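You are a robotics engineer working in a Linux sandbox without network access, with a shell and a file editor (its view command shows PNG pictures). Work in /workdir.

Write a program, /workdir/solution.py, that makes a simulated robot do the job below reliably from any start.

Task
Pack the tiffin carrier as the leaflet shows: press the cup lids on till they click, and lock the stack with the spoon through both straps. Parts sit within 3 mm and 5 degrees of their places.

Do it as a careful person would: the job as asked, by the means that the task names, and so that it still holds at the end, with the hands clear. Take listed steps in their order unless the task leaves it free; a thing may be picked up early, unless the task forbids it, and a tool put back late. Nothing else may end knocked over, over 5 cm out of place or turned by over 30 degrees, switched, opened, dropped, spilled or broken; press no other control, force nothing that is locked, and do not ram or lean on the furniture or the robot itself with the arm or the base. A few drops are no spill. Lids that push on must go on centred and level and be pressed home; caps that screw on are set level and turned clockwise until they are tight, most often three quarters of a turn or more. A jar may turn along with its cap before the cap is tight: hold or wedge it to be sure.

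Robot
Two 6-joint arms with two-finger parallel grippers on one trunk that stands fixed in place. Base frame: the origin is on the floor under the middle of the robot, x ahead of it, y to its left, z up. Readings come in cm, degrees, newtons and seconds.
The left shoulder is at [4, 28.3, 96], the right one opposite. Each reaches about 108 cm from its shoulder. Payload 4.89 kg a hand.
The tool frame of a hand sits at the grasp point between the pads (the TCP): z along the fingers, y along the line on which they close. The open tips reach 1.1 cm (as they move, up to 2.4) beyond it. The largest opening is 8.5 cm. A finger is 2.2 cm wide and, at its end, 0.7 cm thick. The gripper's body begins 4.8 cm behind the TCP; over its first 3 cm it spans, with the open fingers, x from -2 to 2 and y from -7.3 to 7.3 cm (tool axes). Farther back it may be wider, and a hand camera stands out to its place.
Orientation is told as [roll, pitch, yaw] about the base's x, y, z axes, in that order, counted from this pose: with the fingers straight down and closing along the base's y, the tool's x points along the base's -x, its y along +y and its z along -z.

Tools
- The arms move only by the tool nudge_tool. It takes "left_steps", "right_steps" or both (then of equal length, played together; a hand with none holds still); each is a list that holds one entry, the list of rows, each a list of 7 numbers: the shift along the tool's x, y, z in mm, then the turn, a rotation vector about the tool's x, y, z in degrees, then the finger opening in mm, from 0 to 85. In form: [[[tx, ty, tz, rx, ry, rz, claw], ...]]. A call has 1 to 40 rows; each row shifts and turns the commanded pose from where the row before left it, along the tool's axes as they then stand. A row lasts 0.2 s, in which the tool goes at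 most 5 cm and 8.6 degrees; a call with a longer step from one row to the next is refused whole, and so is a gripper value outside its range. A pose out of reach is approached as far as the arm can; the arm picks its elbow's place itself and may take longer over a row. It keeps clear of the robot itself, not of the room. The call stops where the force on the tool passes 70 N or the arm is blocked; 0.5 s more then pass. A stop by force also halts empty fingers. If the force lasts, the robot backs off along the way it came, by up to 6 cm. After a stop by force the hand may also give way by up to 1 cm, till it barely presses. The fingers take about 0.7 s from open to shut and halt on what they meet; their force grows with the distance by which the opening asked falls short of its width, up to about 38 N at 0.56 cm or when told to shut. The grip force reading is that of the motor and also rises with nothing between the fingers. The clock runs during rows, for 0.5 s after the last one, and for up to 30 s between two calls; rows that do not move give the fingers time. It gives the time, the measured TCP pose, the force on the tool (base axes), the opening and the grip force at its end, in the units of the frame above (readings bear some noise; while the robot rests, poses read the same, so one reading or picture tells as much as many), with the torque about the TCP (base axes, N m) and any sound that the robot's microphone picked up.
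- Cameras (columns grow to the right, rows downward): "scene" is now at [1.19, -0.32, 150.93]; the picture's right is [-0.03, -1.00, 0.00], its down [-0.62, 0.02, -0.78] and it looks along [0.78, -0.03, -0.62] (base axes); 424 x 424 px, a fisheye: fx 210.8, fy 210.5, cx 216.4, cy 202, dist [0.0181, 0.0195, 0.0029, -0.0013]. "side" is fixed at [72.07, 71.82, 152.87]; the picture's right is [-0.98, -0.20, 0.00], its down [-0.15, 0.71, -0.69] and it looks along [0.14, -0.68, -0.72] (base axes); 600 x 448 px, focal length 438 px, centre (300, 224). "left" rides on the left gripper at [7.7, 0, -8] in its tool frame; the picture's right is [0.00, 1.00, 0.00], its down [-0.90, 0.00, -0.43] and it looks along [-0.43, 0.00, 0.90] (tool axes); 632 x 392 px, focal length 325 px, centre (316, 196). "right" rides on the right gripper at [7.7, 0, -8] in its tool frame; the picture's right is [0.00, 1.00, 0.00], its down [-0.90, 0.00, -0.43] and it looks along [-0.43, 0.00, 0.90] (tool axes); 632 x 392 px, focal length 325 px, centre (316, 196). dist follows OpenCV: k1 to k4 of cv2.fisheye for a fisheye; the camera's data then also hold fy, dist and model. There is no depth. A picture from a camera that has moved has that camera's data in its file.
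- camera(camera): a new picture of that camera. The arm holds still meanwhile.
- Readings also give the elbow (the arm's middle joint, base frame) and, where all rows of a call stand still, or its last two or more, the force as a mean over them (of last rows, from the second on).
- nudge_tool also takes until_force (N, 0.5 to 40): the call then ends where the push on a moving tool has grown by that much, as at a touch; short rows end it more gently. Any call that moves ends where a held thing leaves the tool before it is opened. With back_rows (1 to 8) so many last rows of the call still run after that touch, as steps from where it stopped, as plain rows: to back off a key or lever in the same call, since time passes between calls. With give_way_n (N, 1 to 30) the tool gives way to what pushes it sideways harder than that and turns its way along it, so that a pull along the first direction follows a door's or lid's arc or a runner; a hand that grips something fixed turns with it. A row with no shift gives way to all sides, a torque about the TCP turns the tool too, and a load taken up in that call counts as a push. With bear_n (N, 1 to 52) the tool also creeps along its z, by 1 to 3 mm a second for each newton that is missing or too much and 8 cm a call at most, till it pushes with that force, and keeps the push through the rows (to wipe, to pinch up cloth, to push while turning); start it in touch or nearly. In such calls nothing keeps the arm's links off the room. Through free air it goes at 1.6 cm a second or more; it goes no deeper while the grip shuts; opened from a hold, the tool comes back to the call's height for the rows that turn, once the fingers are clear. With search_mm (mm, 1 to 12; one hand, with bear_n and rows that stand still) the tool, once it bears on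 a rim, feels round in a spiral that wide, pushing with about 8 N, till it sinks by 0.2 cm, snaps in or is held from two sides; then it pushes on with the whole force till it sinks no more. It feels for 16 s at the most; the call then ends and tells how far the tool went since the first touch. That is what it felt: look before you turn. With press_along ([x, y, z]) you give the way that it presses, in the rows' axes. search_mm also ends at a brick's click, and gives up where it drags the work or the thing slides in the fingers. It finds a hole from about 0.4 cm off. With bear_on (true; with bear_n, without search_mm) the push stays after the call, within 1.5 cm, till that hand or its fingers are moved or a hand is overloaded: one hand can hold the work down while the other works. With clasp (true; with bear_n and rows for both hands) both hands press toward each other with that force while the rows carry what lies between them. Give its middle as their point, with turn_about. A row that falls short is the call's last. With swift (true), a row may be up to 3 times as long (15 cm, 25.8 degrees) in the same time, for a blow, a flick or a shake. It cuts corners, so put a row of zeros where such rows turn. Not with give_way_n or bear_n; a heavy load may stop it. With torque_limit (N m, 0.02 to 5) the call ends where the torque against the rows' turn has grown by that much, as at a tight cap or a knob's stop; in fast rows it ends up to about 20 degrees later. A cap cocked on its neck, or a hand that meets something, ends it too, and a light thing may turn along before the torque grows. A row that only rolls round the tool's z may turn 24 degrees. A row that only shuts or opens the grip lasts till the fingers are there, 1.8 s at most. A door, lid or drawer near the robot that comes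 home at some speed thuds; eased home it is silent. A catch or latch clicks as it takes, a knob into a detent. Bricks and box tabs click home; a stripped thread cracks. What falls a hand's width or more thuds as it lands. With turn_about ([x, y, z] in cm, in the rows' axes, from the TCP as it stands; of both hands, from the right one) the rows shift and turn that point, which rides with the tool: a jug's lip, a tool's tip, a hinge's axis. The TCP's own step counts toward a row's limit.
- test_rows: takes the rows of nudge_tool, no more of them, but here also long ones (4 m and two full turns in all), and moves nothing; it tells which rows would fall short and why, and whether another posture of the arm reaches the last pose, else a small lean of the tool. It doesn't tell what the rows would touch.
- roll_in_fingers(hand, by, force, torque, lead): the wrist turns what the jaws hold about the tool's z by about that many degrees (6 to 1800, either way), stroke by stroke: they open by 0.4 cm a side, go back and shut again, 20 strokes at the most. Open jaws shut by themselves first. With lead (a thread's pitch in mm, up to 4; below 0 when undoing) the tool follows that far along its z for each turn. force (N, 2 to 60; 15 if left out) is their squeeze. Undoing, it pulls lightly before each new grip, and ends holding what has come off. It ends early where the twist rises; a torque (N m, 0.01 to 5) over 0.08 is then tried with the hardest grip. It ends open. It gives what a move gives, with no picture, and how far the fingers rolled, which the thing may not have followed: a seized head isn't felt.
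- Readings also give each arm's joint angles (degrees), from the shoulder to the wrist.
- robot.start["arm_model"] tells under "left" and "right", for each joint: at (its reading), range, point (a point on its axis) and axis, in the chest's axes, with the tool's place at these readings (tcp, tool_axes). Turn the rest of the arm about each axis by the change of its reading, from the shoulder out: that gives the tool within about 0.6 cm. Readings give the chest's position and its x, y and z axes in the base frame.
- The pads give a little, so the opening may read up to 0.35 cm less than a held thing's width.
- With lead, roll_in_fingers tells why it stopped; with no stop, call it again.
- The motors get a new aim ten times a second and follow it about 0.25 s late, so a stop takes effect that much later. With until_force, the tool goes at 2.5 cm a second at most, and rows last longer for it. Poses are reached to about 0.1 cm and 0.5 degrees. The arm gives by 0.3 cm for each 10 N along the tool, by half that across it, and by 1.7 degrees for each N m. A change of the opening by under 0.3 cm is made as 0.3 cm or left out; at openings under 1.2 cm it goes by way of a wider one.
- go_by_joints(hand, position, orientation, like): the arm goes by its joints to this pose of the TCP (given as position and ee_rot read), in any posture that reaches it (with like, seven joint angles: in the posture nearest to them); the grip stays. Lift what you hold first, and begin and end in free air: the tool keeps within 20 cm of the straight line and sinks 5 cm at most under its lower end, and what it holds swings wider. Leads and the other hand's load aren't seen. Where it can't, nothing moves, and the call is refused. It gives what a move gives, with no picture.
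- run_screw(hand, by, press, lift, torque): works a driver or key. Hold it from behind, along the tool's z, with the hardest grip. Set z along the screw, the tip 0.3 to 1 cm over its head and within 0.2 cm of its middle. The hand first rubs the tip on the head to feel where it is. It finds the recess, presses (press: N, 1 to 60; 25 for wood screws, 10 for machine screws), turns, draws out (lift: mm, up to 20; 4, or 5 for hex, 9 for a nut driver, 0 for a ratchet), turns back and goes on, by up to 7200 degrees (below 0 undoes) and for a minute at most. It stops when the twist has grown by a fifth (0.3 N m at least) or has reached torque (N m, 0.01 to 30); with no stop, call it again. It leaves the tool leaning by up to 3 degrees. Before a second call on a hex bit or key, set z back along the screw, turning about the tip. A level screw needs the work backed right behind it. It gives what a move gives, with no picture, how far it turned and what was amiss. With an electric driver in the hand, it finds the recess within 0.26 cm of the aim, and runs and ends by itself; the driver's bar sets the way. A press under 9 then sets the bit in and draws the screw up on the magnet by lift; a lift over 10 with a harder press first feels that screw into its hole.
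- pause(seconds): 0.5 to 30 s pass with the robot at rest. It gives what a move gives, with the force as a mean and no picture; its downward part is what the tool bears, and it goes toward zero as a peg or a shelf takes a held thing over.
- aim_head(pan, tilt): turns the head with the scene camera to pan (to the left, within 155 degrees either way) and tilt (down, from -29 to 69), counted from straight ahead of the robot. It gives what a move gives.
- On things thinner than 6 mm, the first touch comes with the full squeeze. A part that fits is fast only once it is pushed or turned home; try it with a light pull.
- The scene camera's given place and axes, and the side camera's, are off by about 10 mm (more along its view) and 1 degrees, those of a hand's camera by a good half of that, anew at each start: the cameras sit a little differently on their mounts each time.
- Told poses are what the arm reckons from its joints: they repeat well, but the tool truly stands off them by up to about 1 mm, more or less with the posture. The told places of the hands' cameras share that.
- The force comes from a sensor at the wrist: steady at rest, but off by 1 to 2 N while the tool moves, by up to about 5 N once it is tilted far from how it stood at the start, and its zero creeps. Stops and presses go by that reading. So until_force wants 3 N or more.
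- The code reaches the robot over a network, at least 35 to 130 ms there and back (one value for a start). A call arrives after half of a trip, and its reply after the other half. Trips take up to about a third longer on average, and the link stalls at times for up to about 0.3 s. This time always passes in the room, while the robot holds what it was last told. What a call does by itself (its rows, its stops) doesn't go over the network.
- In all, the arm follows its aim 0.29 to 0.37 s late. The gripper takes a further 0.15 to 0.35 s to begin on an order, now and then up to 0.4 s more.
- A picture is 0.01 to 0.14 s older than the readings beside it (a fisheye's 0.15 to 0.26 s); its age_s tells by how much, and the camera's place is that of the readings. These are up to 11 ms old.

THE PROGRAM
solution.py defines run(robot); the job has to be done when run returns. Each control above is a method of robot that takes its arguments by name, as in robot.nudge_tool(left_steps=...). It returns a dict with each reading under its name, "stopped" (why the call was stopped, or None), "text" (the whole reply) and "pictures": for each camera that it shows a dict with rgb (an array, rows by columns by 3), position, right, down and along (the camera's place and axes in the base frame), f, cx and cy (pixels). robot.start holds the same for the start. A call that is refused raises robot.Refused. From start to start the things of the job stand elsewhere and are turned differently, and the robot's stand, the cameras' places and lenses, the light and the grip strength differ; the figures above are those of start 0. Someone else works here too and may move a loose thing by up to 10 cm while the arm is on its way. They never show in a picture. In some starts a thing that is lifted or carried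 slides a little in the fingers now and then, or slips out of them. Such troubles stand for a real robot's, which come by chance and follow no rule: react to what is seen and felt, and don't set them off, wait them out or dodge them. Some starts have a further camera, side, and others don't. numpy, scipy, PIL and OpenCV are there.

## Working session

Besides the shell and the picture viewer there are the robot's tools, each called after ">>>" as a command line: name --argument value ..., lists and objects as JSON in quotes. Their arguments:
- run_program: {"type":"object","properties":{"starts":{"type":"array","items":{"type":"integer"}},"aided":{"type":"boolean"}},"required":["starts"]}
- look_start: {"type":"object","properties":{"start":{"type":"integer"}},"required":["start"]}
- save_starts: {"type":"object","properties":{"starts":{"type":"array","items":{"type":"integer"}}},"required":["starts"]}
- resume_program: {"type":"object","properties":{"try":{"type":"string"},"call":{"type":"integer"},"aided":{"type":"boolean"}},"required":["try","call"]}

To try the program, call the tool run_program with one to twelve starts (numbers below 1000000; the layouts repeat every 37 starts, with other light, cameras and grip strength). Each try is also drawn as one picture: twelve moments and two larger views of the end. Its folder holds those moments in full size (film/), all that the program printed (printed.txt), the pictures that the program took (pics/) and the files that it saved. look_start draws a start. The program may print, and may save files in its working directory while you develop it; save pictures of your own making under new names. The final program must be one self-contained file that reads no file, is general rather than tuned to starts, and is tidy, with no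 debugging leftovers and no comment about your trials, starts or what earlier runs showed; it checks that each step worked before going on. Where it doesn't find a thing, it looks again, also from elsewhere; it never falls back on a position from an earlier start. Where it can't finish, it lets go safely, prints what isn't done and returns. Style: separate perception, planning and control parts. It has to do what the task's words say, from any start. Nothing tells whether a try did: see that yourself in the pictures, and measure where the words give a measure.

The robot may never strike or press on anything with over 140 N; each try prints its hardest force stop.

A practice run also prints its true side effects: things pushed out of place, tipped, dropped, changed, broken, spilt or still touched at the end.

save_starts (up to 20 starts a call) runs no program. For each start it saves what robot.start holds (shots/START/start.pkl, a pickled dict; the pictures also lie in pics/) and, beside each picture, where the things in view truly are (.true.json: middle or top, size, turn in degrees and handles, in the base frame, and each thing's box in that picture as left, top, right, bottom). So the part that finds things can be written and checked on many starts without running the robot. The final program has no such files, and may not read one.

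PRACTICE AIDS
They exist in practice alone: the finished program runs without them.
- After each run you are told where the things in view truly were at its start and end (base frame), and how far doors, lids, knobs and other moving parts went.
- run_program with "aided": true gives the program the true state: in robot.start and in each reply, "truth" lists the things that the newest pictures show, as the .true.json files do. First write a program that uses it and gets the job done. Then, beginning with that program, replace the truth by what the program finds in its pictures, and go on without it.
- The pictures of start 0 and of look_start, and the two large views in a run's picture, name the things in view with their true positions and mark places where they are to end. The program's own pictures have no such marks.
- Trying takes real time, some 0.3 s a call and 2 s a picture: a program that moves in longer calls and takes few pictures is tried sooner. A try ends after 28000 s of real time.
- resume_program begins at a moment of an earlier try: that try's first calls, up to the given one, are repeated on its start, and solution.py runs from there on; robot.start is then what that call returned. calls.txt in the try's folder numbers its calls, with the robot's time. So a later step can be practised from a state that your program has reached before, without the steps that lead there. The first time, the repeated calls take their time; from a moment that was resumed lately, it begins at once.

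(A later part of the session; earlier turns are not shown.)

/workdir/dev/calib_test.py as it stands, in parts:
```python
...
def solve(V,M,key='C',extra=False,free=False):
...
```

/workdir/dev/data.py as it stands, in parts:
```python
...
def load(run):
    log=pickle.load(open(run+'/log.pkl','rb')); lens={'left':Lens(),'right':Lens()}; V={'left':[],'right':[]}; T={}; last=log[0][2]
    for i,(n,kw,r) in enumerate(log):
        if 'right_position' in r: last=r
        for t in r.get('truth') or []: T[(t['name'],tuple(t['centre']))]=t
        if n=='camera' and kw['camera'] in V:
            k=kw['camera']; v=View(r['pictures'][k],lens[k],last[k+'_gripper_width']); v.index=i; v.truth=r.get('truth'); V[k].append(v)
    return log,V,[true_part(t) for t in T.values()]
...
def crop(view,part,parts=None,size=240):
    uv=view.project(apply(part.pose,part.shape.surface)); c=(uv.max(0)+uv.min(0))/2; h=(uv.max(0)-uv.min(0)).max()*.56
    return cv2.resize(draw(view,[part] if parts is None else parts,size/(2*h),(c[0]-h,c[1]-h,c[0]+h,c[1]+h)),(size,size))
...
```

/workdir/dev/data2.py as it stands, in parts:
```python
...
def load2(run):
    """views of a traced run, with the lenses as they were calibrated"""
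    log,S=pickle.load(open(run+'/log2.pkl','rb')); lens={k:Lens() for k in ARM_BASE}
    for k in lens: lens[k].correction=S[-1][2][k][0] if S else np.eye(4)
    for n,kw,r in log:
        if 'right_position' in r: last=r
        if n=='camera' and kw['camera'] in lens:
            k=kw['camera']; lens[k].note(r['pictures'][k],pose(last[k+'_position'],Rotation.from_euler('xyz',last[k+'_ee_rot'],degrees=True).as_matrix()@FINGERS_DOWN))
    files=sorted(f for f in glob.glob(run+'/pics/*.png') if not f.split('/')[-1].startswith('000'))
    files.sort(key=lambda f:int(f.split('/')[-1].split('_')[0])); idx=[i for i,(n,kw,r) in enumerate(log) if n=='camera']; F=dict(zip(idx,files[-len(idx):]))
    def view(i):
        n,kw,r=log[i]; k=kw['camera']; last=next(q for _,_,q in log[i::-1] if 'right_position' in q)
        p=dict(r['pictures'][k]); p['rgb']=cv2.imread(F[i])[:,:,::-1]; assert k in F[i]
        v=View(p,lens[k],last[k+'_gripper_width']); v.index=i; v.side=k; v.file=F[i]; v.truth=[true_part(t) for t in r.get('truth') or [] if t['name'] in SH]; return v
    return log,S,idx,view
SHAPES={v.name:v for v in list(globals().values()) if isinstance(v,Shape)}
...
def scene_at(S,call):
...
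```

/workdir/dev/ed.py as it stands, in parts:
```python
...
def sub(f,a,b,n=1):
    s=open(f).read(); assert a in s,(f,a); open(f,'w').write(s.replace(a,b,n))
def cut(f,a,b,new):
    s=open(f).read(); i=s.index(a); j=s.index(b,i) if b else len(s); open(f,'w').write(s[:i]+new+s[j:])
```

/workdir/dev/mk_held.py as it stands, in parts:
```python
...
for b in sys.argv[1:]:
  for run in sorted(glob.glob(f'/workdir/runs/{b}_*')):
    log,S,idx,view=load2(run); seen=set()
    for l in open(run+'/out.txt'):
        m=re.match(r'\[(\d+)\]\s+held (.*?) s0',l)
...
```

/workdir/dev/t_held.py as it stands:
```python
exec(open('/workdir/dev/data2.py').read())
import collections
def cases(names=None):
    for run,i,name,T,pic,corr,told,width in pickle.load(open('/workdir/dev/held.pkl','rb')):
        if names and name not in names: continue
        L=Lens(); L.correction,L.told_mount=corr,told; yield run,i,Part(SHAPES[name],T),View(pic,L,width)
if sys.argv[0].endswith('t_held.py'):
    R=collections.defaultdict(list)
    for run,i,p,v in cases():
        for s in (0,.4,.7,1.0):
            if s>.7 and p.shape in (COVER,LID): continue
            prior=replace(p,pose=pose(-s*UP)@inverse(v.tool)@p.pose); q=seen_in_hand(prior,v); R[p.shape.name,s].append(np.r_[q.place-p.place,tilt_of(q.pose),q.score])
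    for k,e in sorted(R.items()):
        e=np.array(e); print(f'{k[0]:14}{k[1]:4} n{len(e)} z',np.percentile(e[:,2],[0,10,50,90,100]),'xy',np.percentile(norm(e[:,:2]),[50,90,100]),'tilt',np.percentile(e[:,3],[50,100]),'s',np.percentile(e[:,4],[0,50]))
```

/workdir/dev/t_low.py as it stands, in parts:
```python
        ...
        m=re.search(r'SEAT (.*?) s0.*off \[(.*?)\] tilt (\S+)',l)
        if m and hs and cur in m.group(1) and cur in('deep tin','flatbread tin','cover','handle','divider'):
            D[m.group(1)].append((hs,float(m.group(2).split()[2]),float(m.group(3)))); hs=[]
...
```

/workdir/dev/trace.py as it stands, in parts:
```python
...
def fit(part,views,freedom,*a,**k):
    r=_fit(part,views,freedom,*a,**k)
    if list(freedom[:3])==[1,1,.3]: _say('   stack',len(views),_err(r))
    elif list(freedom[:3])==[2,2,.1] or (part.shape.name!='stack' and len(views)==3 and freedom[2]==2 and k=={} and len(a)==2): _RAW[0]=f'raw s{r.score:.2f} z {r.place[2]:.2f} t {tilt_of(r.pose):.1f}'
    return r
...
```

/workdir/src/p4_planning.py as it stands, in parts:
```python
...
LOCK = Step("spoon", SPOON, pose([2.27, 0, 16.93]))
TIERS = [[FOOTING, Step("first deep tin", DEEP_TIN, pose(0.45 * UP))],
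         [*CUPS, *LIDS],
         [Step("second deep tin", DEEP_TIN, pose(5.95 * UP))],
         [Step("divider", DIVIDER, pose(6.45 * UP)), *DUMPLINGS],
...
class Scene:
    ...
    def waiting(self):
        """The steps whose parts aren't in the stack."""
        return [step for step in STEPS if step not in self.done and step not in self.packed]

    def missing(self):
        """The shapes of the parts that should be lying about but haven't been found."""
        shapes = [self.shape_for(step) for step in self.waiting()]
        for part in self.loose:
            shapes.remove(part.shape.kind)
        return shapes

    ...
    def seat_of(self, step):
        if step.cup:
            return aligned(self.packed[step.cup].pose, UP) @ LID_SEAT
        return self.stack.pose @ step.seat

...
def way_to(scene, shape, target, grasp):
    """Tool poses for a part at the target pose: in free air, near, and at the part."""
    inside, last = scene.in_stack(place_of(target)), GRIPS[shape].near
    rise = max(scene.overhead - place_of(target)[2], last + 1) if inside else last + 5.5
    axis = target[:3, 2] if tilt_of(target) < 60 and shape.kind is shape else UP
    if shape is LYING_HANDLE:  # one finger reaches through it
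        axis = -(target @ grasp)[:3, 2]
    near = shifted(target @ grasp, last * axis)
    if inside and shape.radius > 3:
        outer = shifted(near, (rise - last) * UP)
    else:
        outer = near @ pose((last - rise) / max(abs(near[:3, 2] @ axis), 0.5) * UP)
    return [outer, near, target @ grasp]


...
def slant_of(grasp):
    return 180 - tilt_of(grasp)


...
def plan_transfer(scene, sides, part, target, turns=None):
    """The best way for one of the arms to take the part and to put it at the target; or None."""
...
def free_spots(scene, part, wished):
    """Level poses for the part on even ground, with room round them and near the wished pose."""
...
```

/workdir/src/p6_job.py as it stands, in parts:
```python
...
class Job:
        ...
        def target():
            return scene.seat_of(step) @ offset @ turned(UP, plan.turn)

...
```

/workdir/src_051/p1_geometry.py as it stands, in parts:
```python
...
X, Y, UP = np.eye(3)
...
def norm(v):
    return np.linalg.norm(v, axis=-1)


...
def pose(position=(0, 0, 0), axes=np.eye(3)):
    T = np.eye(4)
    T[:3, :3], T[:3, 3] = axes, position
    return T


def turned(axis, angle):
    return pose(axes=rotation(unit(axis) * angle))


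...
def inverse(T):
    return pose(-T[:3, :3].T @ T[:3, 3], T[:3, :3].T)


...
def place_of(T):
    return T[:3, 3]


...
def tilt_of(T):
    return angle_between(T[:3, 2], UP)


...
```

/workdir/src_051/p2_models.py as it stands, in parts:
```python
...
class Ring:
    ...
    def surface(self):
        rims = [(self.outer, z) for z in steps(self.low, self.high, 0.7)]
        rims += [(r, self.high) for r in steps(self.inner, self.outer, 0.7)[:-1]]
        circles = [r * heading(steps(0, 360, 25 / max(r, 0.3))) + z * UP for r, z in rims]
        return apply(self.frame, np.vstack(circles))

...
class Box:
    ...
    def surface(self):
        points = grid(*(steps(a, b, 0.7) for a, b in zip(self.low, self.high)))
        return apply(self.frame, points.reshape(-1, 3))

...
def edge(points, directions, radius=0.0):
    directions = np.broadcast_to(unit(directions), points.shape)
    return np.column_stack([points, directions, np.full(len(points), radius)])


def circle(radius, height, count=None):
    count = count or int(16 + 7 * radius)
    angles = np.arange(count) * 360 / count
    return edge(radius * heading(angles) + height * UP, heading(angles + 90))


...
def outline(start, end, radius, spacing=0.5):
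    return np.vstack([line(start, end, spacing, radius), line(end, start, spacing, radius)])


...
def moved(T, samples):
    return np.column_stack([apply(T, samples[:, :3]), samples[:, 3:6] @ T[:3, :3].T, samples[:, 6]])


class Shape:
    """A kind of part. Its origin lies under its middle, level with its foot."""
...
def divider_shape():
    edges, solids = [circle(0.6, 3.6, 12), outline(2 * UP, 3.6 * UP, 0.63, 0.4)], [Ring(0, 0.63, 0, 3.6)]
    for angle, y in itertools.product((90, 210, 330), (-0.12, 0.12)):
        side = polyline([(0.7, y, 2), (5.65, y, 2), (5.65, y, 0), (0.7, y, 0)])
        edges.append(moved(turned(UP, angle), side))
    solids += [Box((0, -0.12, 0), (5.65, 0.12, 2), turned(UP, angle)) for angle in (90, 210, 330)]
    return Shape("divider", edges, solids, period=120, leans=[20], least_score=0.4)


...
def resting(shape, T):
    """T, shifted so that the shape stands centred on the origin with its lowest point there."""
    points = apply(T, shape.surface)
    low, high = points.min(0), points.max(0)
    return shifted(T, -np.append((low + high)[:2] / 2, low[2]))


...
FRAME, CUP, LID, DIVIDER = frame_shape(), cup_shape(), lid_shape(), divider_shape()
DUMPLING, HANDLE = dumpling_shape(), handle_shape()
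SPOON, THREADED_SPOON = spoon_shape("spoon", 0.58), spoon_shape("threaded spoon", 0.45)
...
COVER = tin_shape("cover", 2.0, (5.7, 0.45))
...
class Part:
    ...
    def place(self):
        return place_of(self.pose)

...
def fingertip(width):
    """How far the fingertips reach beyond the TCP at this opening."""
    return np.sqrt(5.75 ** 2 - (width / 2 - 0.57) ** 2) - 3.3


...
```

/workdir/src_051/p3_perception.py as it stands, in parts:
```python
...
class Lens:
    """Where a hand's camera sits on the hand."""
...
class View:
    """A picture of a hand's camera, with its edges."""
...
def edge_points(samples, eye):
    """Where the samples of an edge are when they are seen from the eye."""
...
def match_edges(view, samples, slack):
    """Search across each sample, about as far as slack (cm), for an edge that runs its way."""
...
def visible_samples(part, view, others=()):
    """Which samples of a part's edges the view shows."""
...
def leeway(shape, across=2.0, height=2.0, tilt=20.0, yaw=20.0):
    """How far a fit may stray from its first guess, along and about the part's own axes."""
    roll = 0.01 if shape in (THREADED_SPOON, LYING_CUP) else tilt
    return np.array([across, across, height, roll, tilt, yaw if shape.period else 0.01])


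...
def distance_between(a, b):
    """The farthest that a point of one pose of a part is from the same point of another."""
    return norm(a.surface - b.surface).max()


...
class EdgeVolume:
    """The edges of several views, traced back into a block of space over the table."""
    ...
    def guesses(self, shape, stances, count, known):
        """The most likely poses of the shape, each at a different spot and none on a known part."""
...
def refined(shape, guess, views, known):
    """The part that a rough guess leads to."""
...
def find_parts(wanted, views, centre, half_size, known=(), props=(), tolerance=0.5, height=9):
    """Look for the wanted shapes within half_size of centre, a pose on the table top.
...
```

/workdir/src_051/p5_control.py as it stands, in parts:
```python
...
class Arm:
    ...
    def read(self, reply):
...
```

View /workdir/pics/m1.png

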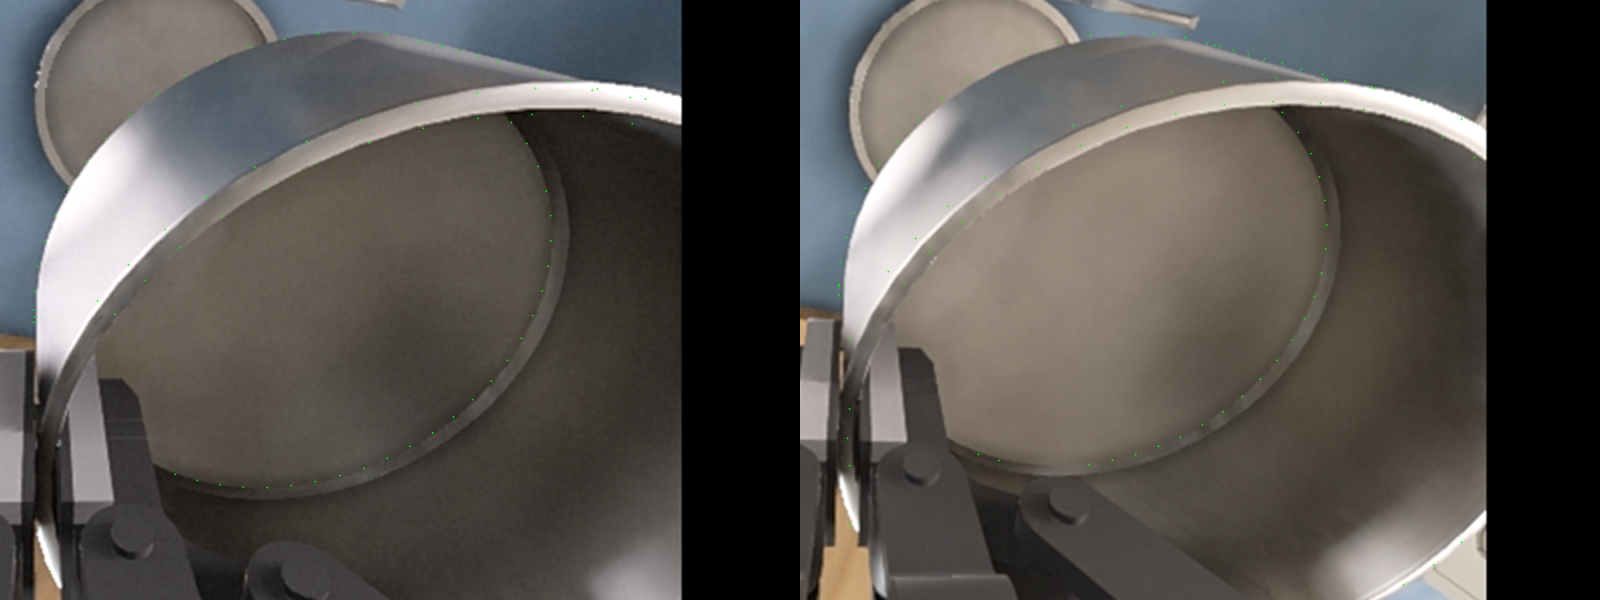

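```bash
cd /workdir; cat > dev/mk_tins.py <<'E'
exec(open('/workdir/dev/data2.py').read())
out=[]
for b in sys.argv[1:]:
  for run in sorted(glob.glob(f'/workdir/runs/{b}_*')):
    log,S,idx,view=load2(run); L=open(run+'/out.txt').read().splitlines()
    for k,l in enumerate(L):
        m=re.match(r'\[(\d+)\]\s+SEAT (first deep tin|second deep tin|flatbread tin|cover)',l); n=3
        if not m:
            m=re.match(r'\[(\d+)\]\s+follow 2 True (deep tin|flatbread tin|cover)',l); n=2
        if not m: continue
        i=int(m.group(1)); V=[view(j) for j in idx if j<=i][-n:] if 0 else [view(j) for j in [j for j in idx if j<=i][-n:]]
        sh=SHAPES[m.group(2).replace('first ','').replace('second ','')]
        c=[p for p in V[-1].truth if p.shape is sh and p.tilt==0]
        fr=[p for p in V[-1].truth if p.shape is FRAME]
        if n==3: c=[p for p in c if fr and norm((p.place-fr[0].place)[:2])<1]; c=c and [max(c,key=lambda p:p.place[2])]
        else: c=[p for p in c if norm((p.place-place_of(V[-1].tool))[:2])<9]
        if not c: continue
        T=c[0].pose.copy(); T[2,3]=75.6 if n==2 and abs(T[2,3]-75.6)<.1 else 74+{'first deep tin':.45,'second deep tin':5.95,'flatbread tin':11.45,'cover':14.55}.get(m.group(2),0)
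        if abs(T[2,3]-c[0].place[2])>.11: continue
        out.append((run.split('/')[-1],n,sh.name,T,fr[0].pose if fr else None,[({**log[v.index][2]['pictures'][v.side],'rgb':np.uint8(v.rgb)},v.lens.correction,v.lens.told_mount,v.width) for v in V]))
pickle.dump(out,open('/workdir/dev/tins.pkl','wb')); print(len(out))
E
OMP_NUM_THREADS=1 python3 dev/mk_tins.py 056
cat > dev/t_tins.py <<'E'
exec(open('/workdir/dev/t_held.py').read())
def mkview(pic,corr,told,width):
    L=Lens(); L.correction,L.told_mount=corr,told; return View(pic,L,width)
C=[(n,name,T,[Part(FRAME,F)] if F is not None and n==3 else [],[mkview(*v) for v in V]) for run,n,name,T,F,V in pickle.load(open('/workdir/dev/tins.pkl','rb'))]
C+=[(1,p.shape.name,p.pose,[],[v]) for run,i,p,v in cases(['deep tin','flatbread tin','cover']) if run.startswith('056')]
HT={'deep tin':6.,'flatbread tin':3.6,'cover':2.}
def groups(name,P):
    h=HT[name]; core=lambda R,z,s,t:edge(circle(R,z)[:,:3],s*circle(R,z)[:,3:6],t)
    return [core(P[0],h+P[1],-1,P[2]),core(P[0],h+P[1],1,P[2]),circle(P[3],P[4]),circle(P[5],P[6]),outline(.5*UP,(h-.3)*UP,P[7])]
def shape(name,P):
    o=SHAPES[name]; return Shape(name,groups(name,P),o.solids)
def report(name,P):
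    sh=shape(name,P); R=collections.defaultdict(list)
    for n,nm,T,oth,V in C:
        if nm==name:
            q=fit(Part(sh,T),V,[1,1,1,3,3,.01],oth,.2); R[n].append([q.place[2]-T[2,3],tilt_of(q.pose),q.score,norm((q.place-place_of(T))[:2])])
    print(name,P,*[f'| n{n} z {np.median(np.array(r)[:,0]):.2f}±{np.std(np.array(r)[:,0]):.2f} t {np.median(np.array(r)[:,1]):.1f} s {np.mean(np.array(r)[:,2]):.3f} xy {np.median(np.array(r)[:,3]):.2f}' for n,r in sorted(R.items())])
def improve(name,P):
    N=np.eye(8)*300; g=np.zeros(8); sh=shape(name,P)
    for n,nm,T,oth,V in C:
        if nm!=name: continue
        q=fit(Part(sh,T),V,[.3,.3,.03,.3,.3,.01],oth,.2)
        for v in V:
            ch=visible_samples(q,v,oth)
            if ch.sum()<8: continue
            m=match_edges(v,moved(q.pose,sh.edges)[ch],.1); eye=place_of(v.camera); J=np.zeros((ch.sum(),8))
            for k in range(8):
                Q=P.copy(); Q[k]+=.01; J[:,k]=((edge_points(moved(q.pose,np.vstack(groups(name,Q))),eye)[ch]-m.points)*m.slopes).sum(1)/.01
            N+=(J.T*m.weights)@J; g+=(J.T*m.weights)@m.offsets
    return P+1.5*np.linalg.solve(N,g)
for name in HT:
    P=np.array([5.96,-.14,.15,*((5.56,1.1) if 'flat' in name else (5.7,.45)),6.08,.5,6.08]); report(name,P)
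    for it in range(8): P=improve(name,P)
    report(name,P)
E
OMP_NUM_THREADS=1 python3 dev/t_tins.py
```

```text
89
deep tin [ 5.96 -0.14  0.15  5.7   0.45  6.08  0.5   6.08] | n1 z -0.06±0.08 t 0.5 s 0.647 xy 0.13 | n2 z 0.03±0.05 t 0.4 s 0.606 xy 0.07 | n3 z 0.13±0.06 t 0.5 s 0.626 xy 0.07Traceback (most recent call last):
  File "/workdir/dev/t_tins.py", line 33, in <module>
    for it in range(8): P=improve(name,P)
                          ~~~~~~~^^^^^^^^
  File "/workdir/dev/t_tins.py", line 28, in improve
    Q=P.copy(); Q[k]+=.01; J[:,k]=((edge_points(moved(q.pose,np.vstack(groups(name,Q))),eye)[ch]-m.points)*m.slopes).sum(1)/.01
                                    ~~~~~~~~~~~~~~~~~~~~~~~~~~~~~~~~~~~~~~~~~~~~~~~~~~~~~~~~^^^^
IndexError: boolean index did not match indexed array along axis 0; size of axis is 249 but size of corresponding boolean axis is 247
```

```bash
cd /workdir; cat > dev/t_held2.py <<'E'
exec(open('/workdir/dev/t_held.py').read())
def variant(zf,starts,margin,yf=.1):
  def seen(held,view):
    pads = pose((fingertip(view.width) - 0.5) * UP)
    def tried(freedom, swing=0.0, slide=0.0):
        in_tool = pads @ pose(slide * UP) @ turned(Y, swing) @ inverse(pads) @ held.pose
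        return fit(replace(held, pose=view.tool @ in_tool), [view], freedom, slack=0.3, pivot=inverse(in_tool) @ pads)
    unmoved = replace(held, pose=view.tool @ held.pose)
    steady, loose = tried([0.3, 0.1, 0.001, 0.01, 0.01, 3.0]), [0.4, yf, zf, 2.0, 5.0, 3.0]
    slid = max((tried(loose,0,s) for s in starts),key=lambda p:p.score)
    if slid.score < 0.45:
        slides = (0, 0.6, 1.2) if slid.score < 0.3 else (0,)
        others = [tried(loose, swing, slide) for slide in slides for swing in range(-30, 31, 6)]
        slid = max([slid, *others], key=lambda part: part.score + 0.1 * (part is slid))
    if distance_between(slid, steady) > 0.3 and slid.score > max(steady.score + margin, 0.4): return slid
    return steady if steady.score > 0.3 else unmoved
  return seen
CS=list(cases(['divider','deep tin','flatbread tin','cup','lid','handle','cover']))
for a in eval(sys.argv[1]):
    f=variant(*a); R=collections.defaultdict(list); print(a)
    for run,i,p,v in CS:
        for s in (0,.5,1.0):
            if s>.7 and p.shape in (COVER,LID): continue
            q=f(replace(p,pose=pose(-s*UP)@inverse(v.tool)@p.pose),v); R[p.shape.name,s].append(np.r_[q.place-p.place,tilt_of(q.pose),q.score])
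    for n in sorted({k[0] for k in R}):
        print(f' {n:14}',*[f"| {s} z {np.percentile(e[:,2],[0,50,100])} xy {np.percentile(norm(e[:,:2]),90):.2f} t {e[:,3].max():.1f}" for s in (0,.5,1.0) if (n,s) in R for e in [np.array(R[n,s])]])
E
(OMP_NUM_THREADS=1 python3 dev/t_held2.py "[(.4,(0,.5,1),.08)]" > /tmp/a.txt &  OMP_NUM_THREADS=1 python3 dev/t_held2.py "[(1.5,(0,.5,1),.08)]" > /tmp/b.txt; wait); cat /tmp/a.txt /tmp/b.txt
```

```text
(0.4, (0, 0.5, 1), 0.08)
 cover          | 0 z [-0.15  0.    0.  ] xy 0.12 t 1.4 | 0.5 z [-0.24  0.01  0.5 ] xy 0.13 t 1.8
 cup            | 0 z [-0.    0.    0.07] xy 0.13 t 0.6 | 0.5 z [-0.13 -0.02  0.09] xy 0.17 t 2.1 | 1.0 z [-0.13 -0.02  0.12] xy 0.16 t 2.3
 deep tin       | 0 z [-0.27 -0.    0.  ] xy 0.17 t 0.5 | 0.5 z [-0.27  0.24  0.5 ] xy 0.18 t 1.0 | 1.0 z [-0.12  0.27  0.43] xy 0.18 t 1.0
 divider        | 0 z [-0.03  0.    0.01] xy 0.11 t 0.1 | 0.5 z [-0.21  0.01  0.52] xy 0.13 t 1.1 | 1.0 z [-0.13  0.02  0.2 ] xy 0.13 t 1.1
 flatbread tin  | 0 z [-0.    0.    0.33] xy 0.13 t 1.2 | 0.5 z [-0.06  0.27  0.5 ] xy 0.13 t 2.6 | 1.0 z [-0.06  0.27  0.5 ] xy 0.12 t 2.6
 handle         | 0 z [-0.01 -0.    0.02] xy 0.10 t 0.2 | 0.5 z [0.01 0.5  0.51] xy 0.13 t 1.4 | 1.0 z [-0.04  0.25  1.  ] xy 0.10 t 3.4
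 lid            | 0 z [-0.01  0.    0.01] xy 0.11 t 0.0 | 0.5 z [-0.1   0.04  0.22] xy 0.10 t 1.2
(1.5, (0, 0.5, 1), 0.08)
 cover          | 0 z [-0.16  0.    0.  ] xy 0.12 t 1.4 | 0.5 z [-0.21 -0.06  0.5 ] xy 0.13 t 1.8
 cup            | 0 z [-0.    0.    0.07] xy 0.13 t 0.6 | 0.5 z [-0.14 -0.02  0.11] xy 0.16 t 2.3 | 1.0 z [-0.14 -0.02  0.12] xy 0.16 t 2.4
 deep tin       | 0 z [-0.25 -0.    0.  ] xy 0.17 t 0.6 | 0.5 z [-0.25  0.22  0.5 ] xy 0.18 t 1.0 | 1.0 z [-0.08  0.26  0.41] xy 0.17 t 1.1
 divider        | 0 z [-0.03  0.    0.01] xy 0.11 t 0.1 | 0.5 z [-0.18  0.02  0.52] xy 0.12 t 1.1 | 1.0 z [-0.14  0.01  0.18] xy 0.12 t 1.1
 flatbread tin  | 0 z [-0.    0.    0.36] xy 0.13 t 1.3 | 0.5 z [-0.07  0.28  0.5 ] xy 0.13 t 2.7 | 1.0 z [-0.07  0.23  0.45] xy 0.13 t 2.7
 handle         | 0 z [-0.01 -0.    0.02] xy 0.10 t 0.2 | 0.5 z [0.   0.5  0.51] xy 0.11 t 0.5 | 1.0 z [-0.18  0.09  1.  ] xy 0.11 t 2.0
 lid            | 0 z [-0.01  0.    0.01] xy 0.11 t 0.0 | 0.5 z [-0.06  0.04  0.18] xy 0.09 t 1.1
```

```bash
cd /workdir; sed -n 282,452p src/p3_perception.py; sed -n '/^LID_SEAT/,/^FALLEN/p' src/p2_models.py; sed -n '/^def resting/,/^def [a-z]*_shape\|^def joined/p' src/p2_models.py | head -40
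```

```text
class EdgeVolume:
    """The edges of several views, traced back into a block of space over the table."""

    CELL = 0.3

    def __init__(self, views, centre, half_size, height):
        self.count = int(half_size / self.CELL)
        self.origin = centre @ pose([-self.count * self.CELL, -self.count * self.CELL, 0])
        side, levels = 2 * self.count + 1, int(height / self.CELL) + 2
        total = np.zeros((levels, side, side, 7), np.float32)
        for view in views:
            forms = self.edge_forms(view, 0.25 * view.focal / norm(place_of(view.camera) - place_of(centre)))
            to_camera = inverse(view.camera) @ self.origin
            pinhole = np.array([[view.focal, 0, view.centre[0]], [0, view.focal, view.centre[1]], [0, 0, 1]])
            for level in range(levels):
                cells = np.column_stack([to_camera[:3, 1] * self.CELL, to_camera[:3, 0] * self.CELL,
                                         apply(to_camera, level * self.CELL * UP)])
                total[level] += cv2.warpPerspective(forms, pinhole @ cells, (side, side),
                                                    flags=cv2.INTER_NEAREST | cv2.WARP_INVERSE_MAP)
        forms = total[..., :6] / np.maximum(total[..., 6:], min(3, len(views)))
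        self.forms = np.ascontiguousarray(np.moveaxis(forms, -1, 1))

    def edge_forms(self, view, blur):
        """For each pixel, a quadratic form that is high for a direction along the edge seen there."""
        xx, xy, yy = np.moveaxis(view.gradient, -1, 0)
        energy, angle = np.hypot(xx - yy, 2 * xy), np.arctan2(2 * xy, xx - yy) / 2
        size = 100 * np.sqrt(np.minimum(energy, 9e4))
        thin = cv2.Canny(np.int16(size * np.cos(angle)), np.int16(size * np.sin(angle)), 40, 40, L2gradient=True)
        v, u = np.nonzero(thin * view.free)
        rays = np.column_stack([(np.column_stack([u, v]) - view.centre) / view.focal, np.ones(len(u))])
        across = unit(np.cross(rays, heading(np.degrees(angle[v, u]) + 90)))
        along = unit(np.cross(across, rays))
        axes = view.camera[:3, :3].T @ self.origin[:3, :3]
        strength = 2.5 * blur * energy[v, u] / (energy[v, u] + 1)
        forms = np.zeros((*thin.shape, 7), np.float32)
        forms[v, u, :6] = strength[:, None] * (self.products(along @ axes) - self.products(across @ axes))
        forms = cv2.GaussianBlur(forms, (0, 0), blur)
        forms[..., 6] = view.free
        return forms

    @staticmethod
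    def products(v):
        return v[:, [0, 1, 2, 0, 0, 1]] * v[:, [0, 1, 2, 1, 2, 2]] * [1, 1, 1, 2 ** 0.5, 2 ** 0.5, 2 ** 0.5]

    def sweep(self, shape, stance):
        """How well the shape's top edges match at each cell, if it stands like this over the cell.

        A round shape has to match in all directions, so that straight edges don't pass for it.
        """
        samples, eye = moved(stance, shape.edges), 1000 * UP
        points = edge_points(samples, eye)
        cells = np.round(points / self.CELL).astype(int)
        usable = ~Part(shape, stance).hides(eye, points) & (abs(samples[:, 5]) < 0.8)
        chosen = np.nonzero(usable & (cells[:, 2] >= 0) & (cells[:, 2] < len(self.forms)))[0]
        chosen = chosen[::len(chosen) // 40 + 1]
        ways = np.degrees(np.arctan2(samples[chosen, 4], samples[chosen, 3])) % 180
        groups = [chosen] if shape.period else [chosen[ways // 60 == k] for k in range(3)]
        return np.min([self.mean_form(cells[group], samples[group, 3:6]) for group in groups if len(group)], axis=0)

    def mean_form(self, offsets, directions):
        """For each cell of the floor, how well edges at these offsets from it run in these directions."""
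        side = 2 * self.count + 1
        score = np.zeros((side, side), np.float32)
        for (i, j, level), factors in zip(offsets, self.products(directions)):
            target = score[max(0, -i):side - max(0, i), max(0, -j):side - max(0, j)]
            for form, factor in zip(self.forms[level], np.float32(factors)):
                if abs(factor) > 0.1:
                    target += factor * form[max(0, i):side + min(0, i), max(0, j):side + min(0, j)]
        return score / len(offsets)

    def guesses(self, shape, stances, count, known):
        """The most likely poses of the shape, each at a different spot and none on a known part."""
        scores = np.array([self.sweep(shape, stance) for stance in stances])
        best, found = scores.max(0), []
        for part in known:
            plan = apply(inverse(self.origin) @ part.pose, part.shape.surface)[:, 1::-1] / self.CELL
            cv2.fillConvexPoly(best, cv2.convexHull(np.int32(plan)), -1.0)
        for _ in range(count):
            i, j = np.unravel_index(best.argmax(), best.shape)
            T = shifted(stances[scores[:, i, j].argmax()], self.CELL * np.array([i, j, 0]))
            for doubt in (np.eye(4), *shape.doubts):
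                cv2.circle(best, np.int32(place_of(T @ doubt)[1::-1] / self.CELL + 0.5), int(1.2 / self.CELL), -1.0, -1)
            found.append(self.origin @ T)
        return found


def stances_of(shape):
    """The ways in which the shape may lie level, and those in which it may hang over an edge."""
    yaws = np.arange(0, shape.period, 50 / shape.radius) if shape.period else [0]
    level = [level_pose(height * UP, yaw) for height in shape.rests for yaw in yaws]
    leaning = []
    for lean, way, yaw in itertools.product(shape.leans, range(0, 360, 45), yaws):
        T = turned(heading(way), lean) @ turned(UP, yaw)
        leaning.append(shifted(T, -apply(T, shape.surface)[:, 2].min() * UP))
    return level, leaning


def overlap(a, b):
    """The share of the smaller part's plan that the other part covers."""
    plans = [set(map(tuple, np.round(part.surface[:, :2]))) for part in (a, b)]
    return len(plans[0] & plans[1]) / min(map(len, plans))


def patch_colour(part, views):
    """The colour of the part's top, or None if no view shows it."""
    points = apply(part.pose, part.shape.patch[:, :3])
    colours = np.vstack([(sample(view.rgb, view.project(points)[None])[0, view.shows(points, [part])] + 4) / view.cast
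                         for view in views])
    return np.median(colours, axis=0) if len(colours) else None


def looks_right(part, views):
    """Food must be coloured and steel must be grey."""
    if part.shape.patch is None:
        return True
    colour = patch_colour(part, views)
    if colour is None:
        return False
    return (np.log(colour.max() / colour.min()) > 0.36) == part.shape.food


def refined(shape, guess, views, known):
    """The part that a rough guess leads to."""
    def support(T):
        return sum(match_edges(view, moved(T, shape.edges), 0.3).quality.sum() for view in views)

    part = Part(shape, guess)
    if shape.doubts:
        part = fit(part, views, leeway(shape, tilt=0.01), known, slack=0.5)
        part.pose = max((part.pose @ doubt for doubt in shape.doubts), key=support)
    ways_round = [part.pose @ turned(UP, yaw) for yaw in ((0, 180) if shape is LYING_CUP else (0,))]
    return max((fit(Part(shape, T), views, leeway(shape), known, slack=0.5) for T in ways_round),
               key=lambda part: part.score)


def could_rest(part, floor, props, tolerance):
    """Whether the part stands on the floor or a board, and has one of the props to lean on if it leans."""
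    lowest, tilt = part.surface[:, 2].min() - floor, tilt_of(part.pose)
    propped = any(norm(prop.surface - part.middle).min() < part.shape.size + 3 for prop in props)
    steepest = max(part.shape.leans, default=0) * propped + 20
    return min(abs(lowest - np.array([0, *part.shape.rests]))) < tolerance and tilt < steepest


def find_parts(wanted, views, centre, half_size, known=(), props=(), tolerance=0.5, height=9):
    """Look for the wanted shapes within half_size of centre, a pose on the table top.

    The plain cases are taken first. What is missing then is sought in the space that is left,
    also fallen over, or leaning on a known part or one of the props.
    """
    volume = EdgeVolume(views, centre, half_size, height)
    found, missing = [], list(wanted)
    for thorough in (False, True):
        candidates = []
        for shape in [*dict.fromkeys(missing), *(shape for shape in FALLEN if thorough and shape.kind in missing)]:
            count = missing.count(shape) + (7 if thorough else 3)
            least = shape.least_score if thorough else max(shape.least_score, 0.55)
            for stances in filter(None, stances_of(shape)[:1 + thorough]):
                for guess in volume.guesses(shape, stances, count, [*known, *found]):
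                    part = refined(shape, guess, views, [*known, *found])
                    stable = could_rest(part, place_of(centre)[2], [*props, *known, *found], tolerance)
                    if part.score > least and stable and looks_right(part, views):
                        candidates.append(part)
        for part in sorted(candidates, key=lambda part: (part.shape is DUMPLING, -part.score)):
            if part.shape.kind in missing and all(overlap(part, other) < 0.3 for other in [*known, *found]):
                found.append(part)
                missing.remove(part.shape.kind)
    for cup in (part for part in found if part.shape is CUP):
        red, green, _ = patch_colour(cup, views)
        cup.redness = np.log(red / green)
    return found

LID_SEAT = pose(2.55 * UP)
CLOSED_CUP = joined("closed cup", CUP, LID, LID_SEAT)
CUP_EDGES = [circle(2.35, 3), circle(2.04, 3), circle(2.04, 1.8), circle(2.35, 0.2), circle(2.15, 0),
             outline(0.2 * UP, 3 * UP, 2.35)]
LYING_CUP = fallen("lying cup", CUP, 90, CUP_EDGES, period=360)
UPTURNED_CUP = fallen("upturned cup", CUP, 180, CUP_EDGES, leans=[25], patch=circle(0.8, 3.1))
UPTURNED_LID = fallen("upturned lid", LID, 180, [circle(2.46, 0.5), circle(1.8, 0)], leans=[20, 37, 55],
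                      patch=circle(1.0, 2.3), least_score=0.53)
HANDLE_EDGES = [*(polyline([(-7.4, -1.7, z), (-7.4, 1.7, z), (7.4, 1.7, z), (7.4, -1.7, z)]) for z in (-0.05, 0.42)),
                *(outline((4.55 * x, 1.32 * y, 0.5), (4.07 * x, 1.16 * y, 4.0), 0.18)
                  for x in (-1, 1) for y in (-1, 1)), outline((-3, 0, 4.7), (3, 0, 4.7), 0.75)]
LYING_HANDLE = fallen("lying handle", HANDLE, 94, HANDLE_EDGES, yaw=90, period=360)
FALLEN = [LYING_CUP, UPTURNED_CUP, UPTURNED_LID, LYING_HANDLE]
def resting(shape, T):
    """T, shifted so that the shape stands centred on the origin with its lowest point there."""
    points = apply(T, shape.surface)
    low, high = points.min(0), points.max(0)
    return shifted(T, -np.append((low + high)[:2] / 2, low[2]))


def fallen(name, kind, tilt, edges, yaw=0, least_score=0.45, **options):
    """The shape of a part that has tipped over about y by this angle, and then shows these edges."""
    T = resting(kind, turned(Y, tilt) @ turned(UP, yaw))
    solids = [replace(solid, frame=T @ solid.frame) for solid in kind.solids]
    return Shape(name, [moved(T, np.vstack(edges))], solids, kind=kind, least_score=least_score, **options)


FRAME, CUP, LID, DIVIDER = frame_shape(), cup_shape(), lid_shape(), divider_shape()
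DUMPLING, HANDLE = dumpling_shape(), handle_shape()
SPOON, THREADED_SPOON = spoon_shape("spoon", 0.58), spoon_shape("threaded spoon", 0.45)
DEEP_TIN = tin_shape("deep tin", 6.0, (5.7, 0.45))
BREAD_TIN = tin_shape("flatbread tin", 3.6, (5.56, 1.1))
COVER = tin_shape("cover", 2.0, (5.7, 0.45))
LID_SEAT = pose(2.55 * UP)
CLOSED_CUP = joined("closed cup", CUP, LID, LID_SEAT)
CUP_EDGES = [circle(2.35, 3), circle(2.04, 3), circle(2.04, 1.8), circle(2.35, 0.2), circle(2.15, 0),
             outline(0.2 * UP, 3 * UP, 2.35)]
LYING_CUP = fallen("lying cup", CUP, 90, CUP_EDGES, period=360)
UPTURNED_CUP = fallen("upturned cup", CUP, 180, CUP_EDGES, leans=[25], patch=circle(0.8, 3.1))
UPTURNED_LID = fallen("upturned lid", LID, 180, [circle(2.46, 0.5), circle(1.8, 0)], leans=[20, 37, 55],
                      patch=circle(1.0, 2.3), least_score=0.53)
HANDLE_EDGES = [*(polyline([(-7.4, -1.7, z), (-7.4, 1.7, z), (7.4, 1.7, z), (7.4, -1.7, z)]) for z in (-0.05, 0.42)),
                *(outline((4.55 * x, 1.32 * y, 0.5), (4.07 * x, 1.16 * y, 4.0), 0.18)
                  for x in (-1, 1) for y in (-1, 1)), outline((-3, 0, 4.7), (3, 0, 4.7), 0.75)]
LYING_HANDLE = fallen("lying handle", HANDLE, 94, HANDLE_EDGES, yaw=90, period=360)
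FALLEN = [LYING_CUP, UPTURNED_CUP, UPTURNED_LID, LYING_HANDLE]
BOARDS, LEAFLET = (board_shape(32.4, 30), board_shape(30, 30)), leaflet_shape()


@dataclass(eq=False)
class Part:
    shape: Shape
    pose: np.ndarray
```

```bash
cd /workdir; cat > /tmp/e2.py <<'E'
exec(open('/workdir/dev/ed.py').read())
cut(p3,'    unmoved = replace(held, pose=view.tool @ held.pose)','    if distance_between(slid, steady)','''    def loosely(swing, slide):
        return tried([0.4, 0.1, 0.6 if slide else 0.001, 2.0, 5.0, 3.0], swing, slide)

    unmoved = replace(held, pose=view.tool @ held.pose)
    if held.shape is DUMPLING:  # too round to be measured from one side
        return unmoved
    slim = held.shape is SPOON  # so that a small swing or slide can't be told from none
    slides = (0,) if slim else (0, 0.5, 1.0)
    steady = tried([0.3, 0.1, 0.001, 0.01, 0.01, 3.0])
    slid = max((loosely(0, slide) for slide in slides), key=lambda part: part.score)
    if slid.score < 0.45:
        others = [loosely(swing, slide) for slide in slides for swing in range(-30, 31, 6)]
        slid = max([slid, *others], key=lambda part: part.score + 0.1 * (part is slid))
''')
sub(p2,'period=120, leans=[20], least_score=0.4)','period=120, leans=[20, 45], least_score=0.4)')
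sub(p4,'axis = target[:3, 2] if tilt_of(target) < 60 and shape.kind is shape else UP','axis = target[:3, 2] if tilt_of(target) < 60 and shape.kind is shape and not inside else UP')
E
python3 /tmp/e2.py; sed -n '/^def seen_in_hand/,/^def pad_m/p' src/p3_perception.py; cat > /tmp/t.py <<'E'
exec(open('/workdir/dev/data2.py').read())
log,S,idx,view=load2('/workdir/runs/056_start122'); sc=scene_at(S,352); sc.loose=[p for p in sc.loose if p.shape is not DIVIDER]
V=[view(i) for i in (377,379,381)]
floor = sc.stack.pose @ pose(place_of(sc.waiting()[0].seat)[2] * UP)
t=time.time(); F=find_parts(sc.missing(),V,floor,8,[],[sc.stack],tolerance=3); print(time.time()-t,[(p.shape.name,p.place,tilt_of(p.pose),p.score) for p in F])
if F:
    p=F[0]; q=fit(p,V,leeway(p.shape),[sc.stack]); print(q.place,tilt_of(q.pose),q.score,sc.stack.place); sc.loose.append(q)
    cv2.imwrite('/workdir/pics/m1.png',np.hstack([crop(v,q,size=400) for v in V]))
    for tg in [sc.seat_of(sc.waiting()[0]),free_spots(sc,q,q.pose)[0]]:
        t=time.time(); pl=plan_transfer(sc,['left','right'],q,tg); print(pl and (pl.side,slant_of(pl.grasp),pl.merit),time.time()-t)
E
OMP_NUM_THREADS=1 python3 /tmp/t.py
```

```text
def seen_in_hand(held, view):
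    """The held part as the view shows it. It may have swung between the pads, or slid down."""
    pads = pose((fingertip(view.width) - 0.5) * UP)

    def tried(freedom, swing=0.0, slide=0.0):
        in_tool = pads @ pose(slide * UP) @ turned(Y, swing) @ inverse(pads) @ held.pose
        return fit(replace(held, pose=view.tool @ in_tool), [view], freedom,
                   slack=0.3, pivot=inverse(in_tool) @ pads)

    def loosely(swing, slide):
        return tried([0.4, 0.1, 0.6 if slide else 0.001, 2.0, 5.0, 3.0], swing, slide)

    unmoved = replace(held, pose=view.tool @ held.pose)
    if held.shape is DUMPLING:  # too round to be measured from one side
        return unmoved
    slim = held.shape is SPOON  # so that a small swing or slide can't be told from none
    slides = (0,) if slim else (0, 0.5, 1.0)
    steady = tried([0.3, 0.1, 0.001, 0.01, 0.01, 3.0])
    slid = max((loosely(0, slide) for slide in slides), key=lambda part: part.score)
    if slid.score < 0.45:
        others = [loosely(swing, slide) for slide in slides for swing in range(-30, 31, 6)]
        slid = max([slid, *others], key=lambda part: part.score + 0.1 * (part is slid))
    if distance_between(slid, steady) > (1.1 if slim else 0.3) and slid.score > max(steady.score + 0.08, 0.4):
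        return slid
    return steady if steady.score > 0.3 else unmoved


def pad_matches(view, slack):
0.5730264186859131 []
```

```bash
cd /workdir; cat > /tmp/t.py <<'E'
exec(open('/workdir/dev/data2.py').read())
log,S,idx,view=load2('/workdir/runs/056_start122'); sc=scene_at(S,352); sc.loose=[p for p in sc.loose if p.shape is not DIVIDER]
V=[view(i) for i in (377,379,381)]
floor = sc.stack.pose @ pose(place_of(sc.waiting()[0].seat)[2] * UP)
vol=EdgeVolume(V,floor,8,9); best=None
for tilts in [(45,),(-45,),(-50,-40,40,50)]:
  st=[resting(DIVIDER, turned(UP, yaw) @ turned(X, tilt)) for tilt in tilts for yaw in range(0, 360, 9)]
  for oth in ([],[sc.stack]):
    R=[refined(DIVIDER,g,V,oth) for g in vol.guesses(DIVIDER,st,8,[])]
    print(tilts,len(oth),[(round(float(p.score),2),round(float(tilt_of(p.pose)))) for p in R])
    best=max([*R,*filter(None,[best])],key=lambda p:p.score)
q=best; print(q.place,tilt_of(q.pose),q.score,sc.stack.place,q.surface[:,2].min()); sc.loose.append(q)
cv2.imwrite('/workdir/pics/m1.png',np.hstack([crop(v,q,size=400) for v in V]))
for tg in [sc.seat_of(sc.waiting()[0]),free_spots(sc,q,q.pose)[0]]:
    t=time.time(); pl=plan_transfer(sc,['left','right'],q,tg); print(pl and (pl.side,slant_of(pl.grasp),pl.merit),time.time()-t)
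E
OMP_NUM_THREADS=1 python3 /tmp/t.py
```

```text
(45,) 0 [(0.46, 46), (0.46, 46), (0.46, 46), (0.46, 46), (0.46, 46), (0.46, 46), (0.46, 46), (0.46, 46)]
(45,) 1 [(0.46, 46), (0.46, 46), (0.46, 46), (0.46, 46), (0.46, 46), (0.46, 46), (0.46, 46), (0.46, 46)]
(-45,) 0 [(0.2, 30), (0.2, 30), (0.2, 30), (0.2, 30), (0.2, 30), (0.2, 30), (0.2, 30), (0.2, 30)]
(-45,) 1 [(0.16, 30), (0.16, 30), (0.16, 30), (0.16, 30), (0.16, 30), (0.16, 30), (0.16, 30), (0.16, 30)]
(-50, -40, 40, 50) 0 [(0.45, 46), (0.45, 46), (0.45, 46), (0.45, 46), (0.45, 46), (0.45, 46), (0.45, 46), (0.45, 46)]
(-50, -40, 40, 50) 1 [(0.46, 46), (0.46, 46), (0.46, 46), (0.46, 46), (0.46, 46), (0.46, 46), (0.46, 46), (0.46, 46)]
[68.98 -1.56 82.61] 45.71550279147889 0.463405456797741 [70.63 -3.5  74.  ] 80.50669762815326
None 7.346541404724121
('left', np.float64(32.0000000001514), np.float64(0.6027756309426189)) 2.0149810314178467
```

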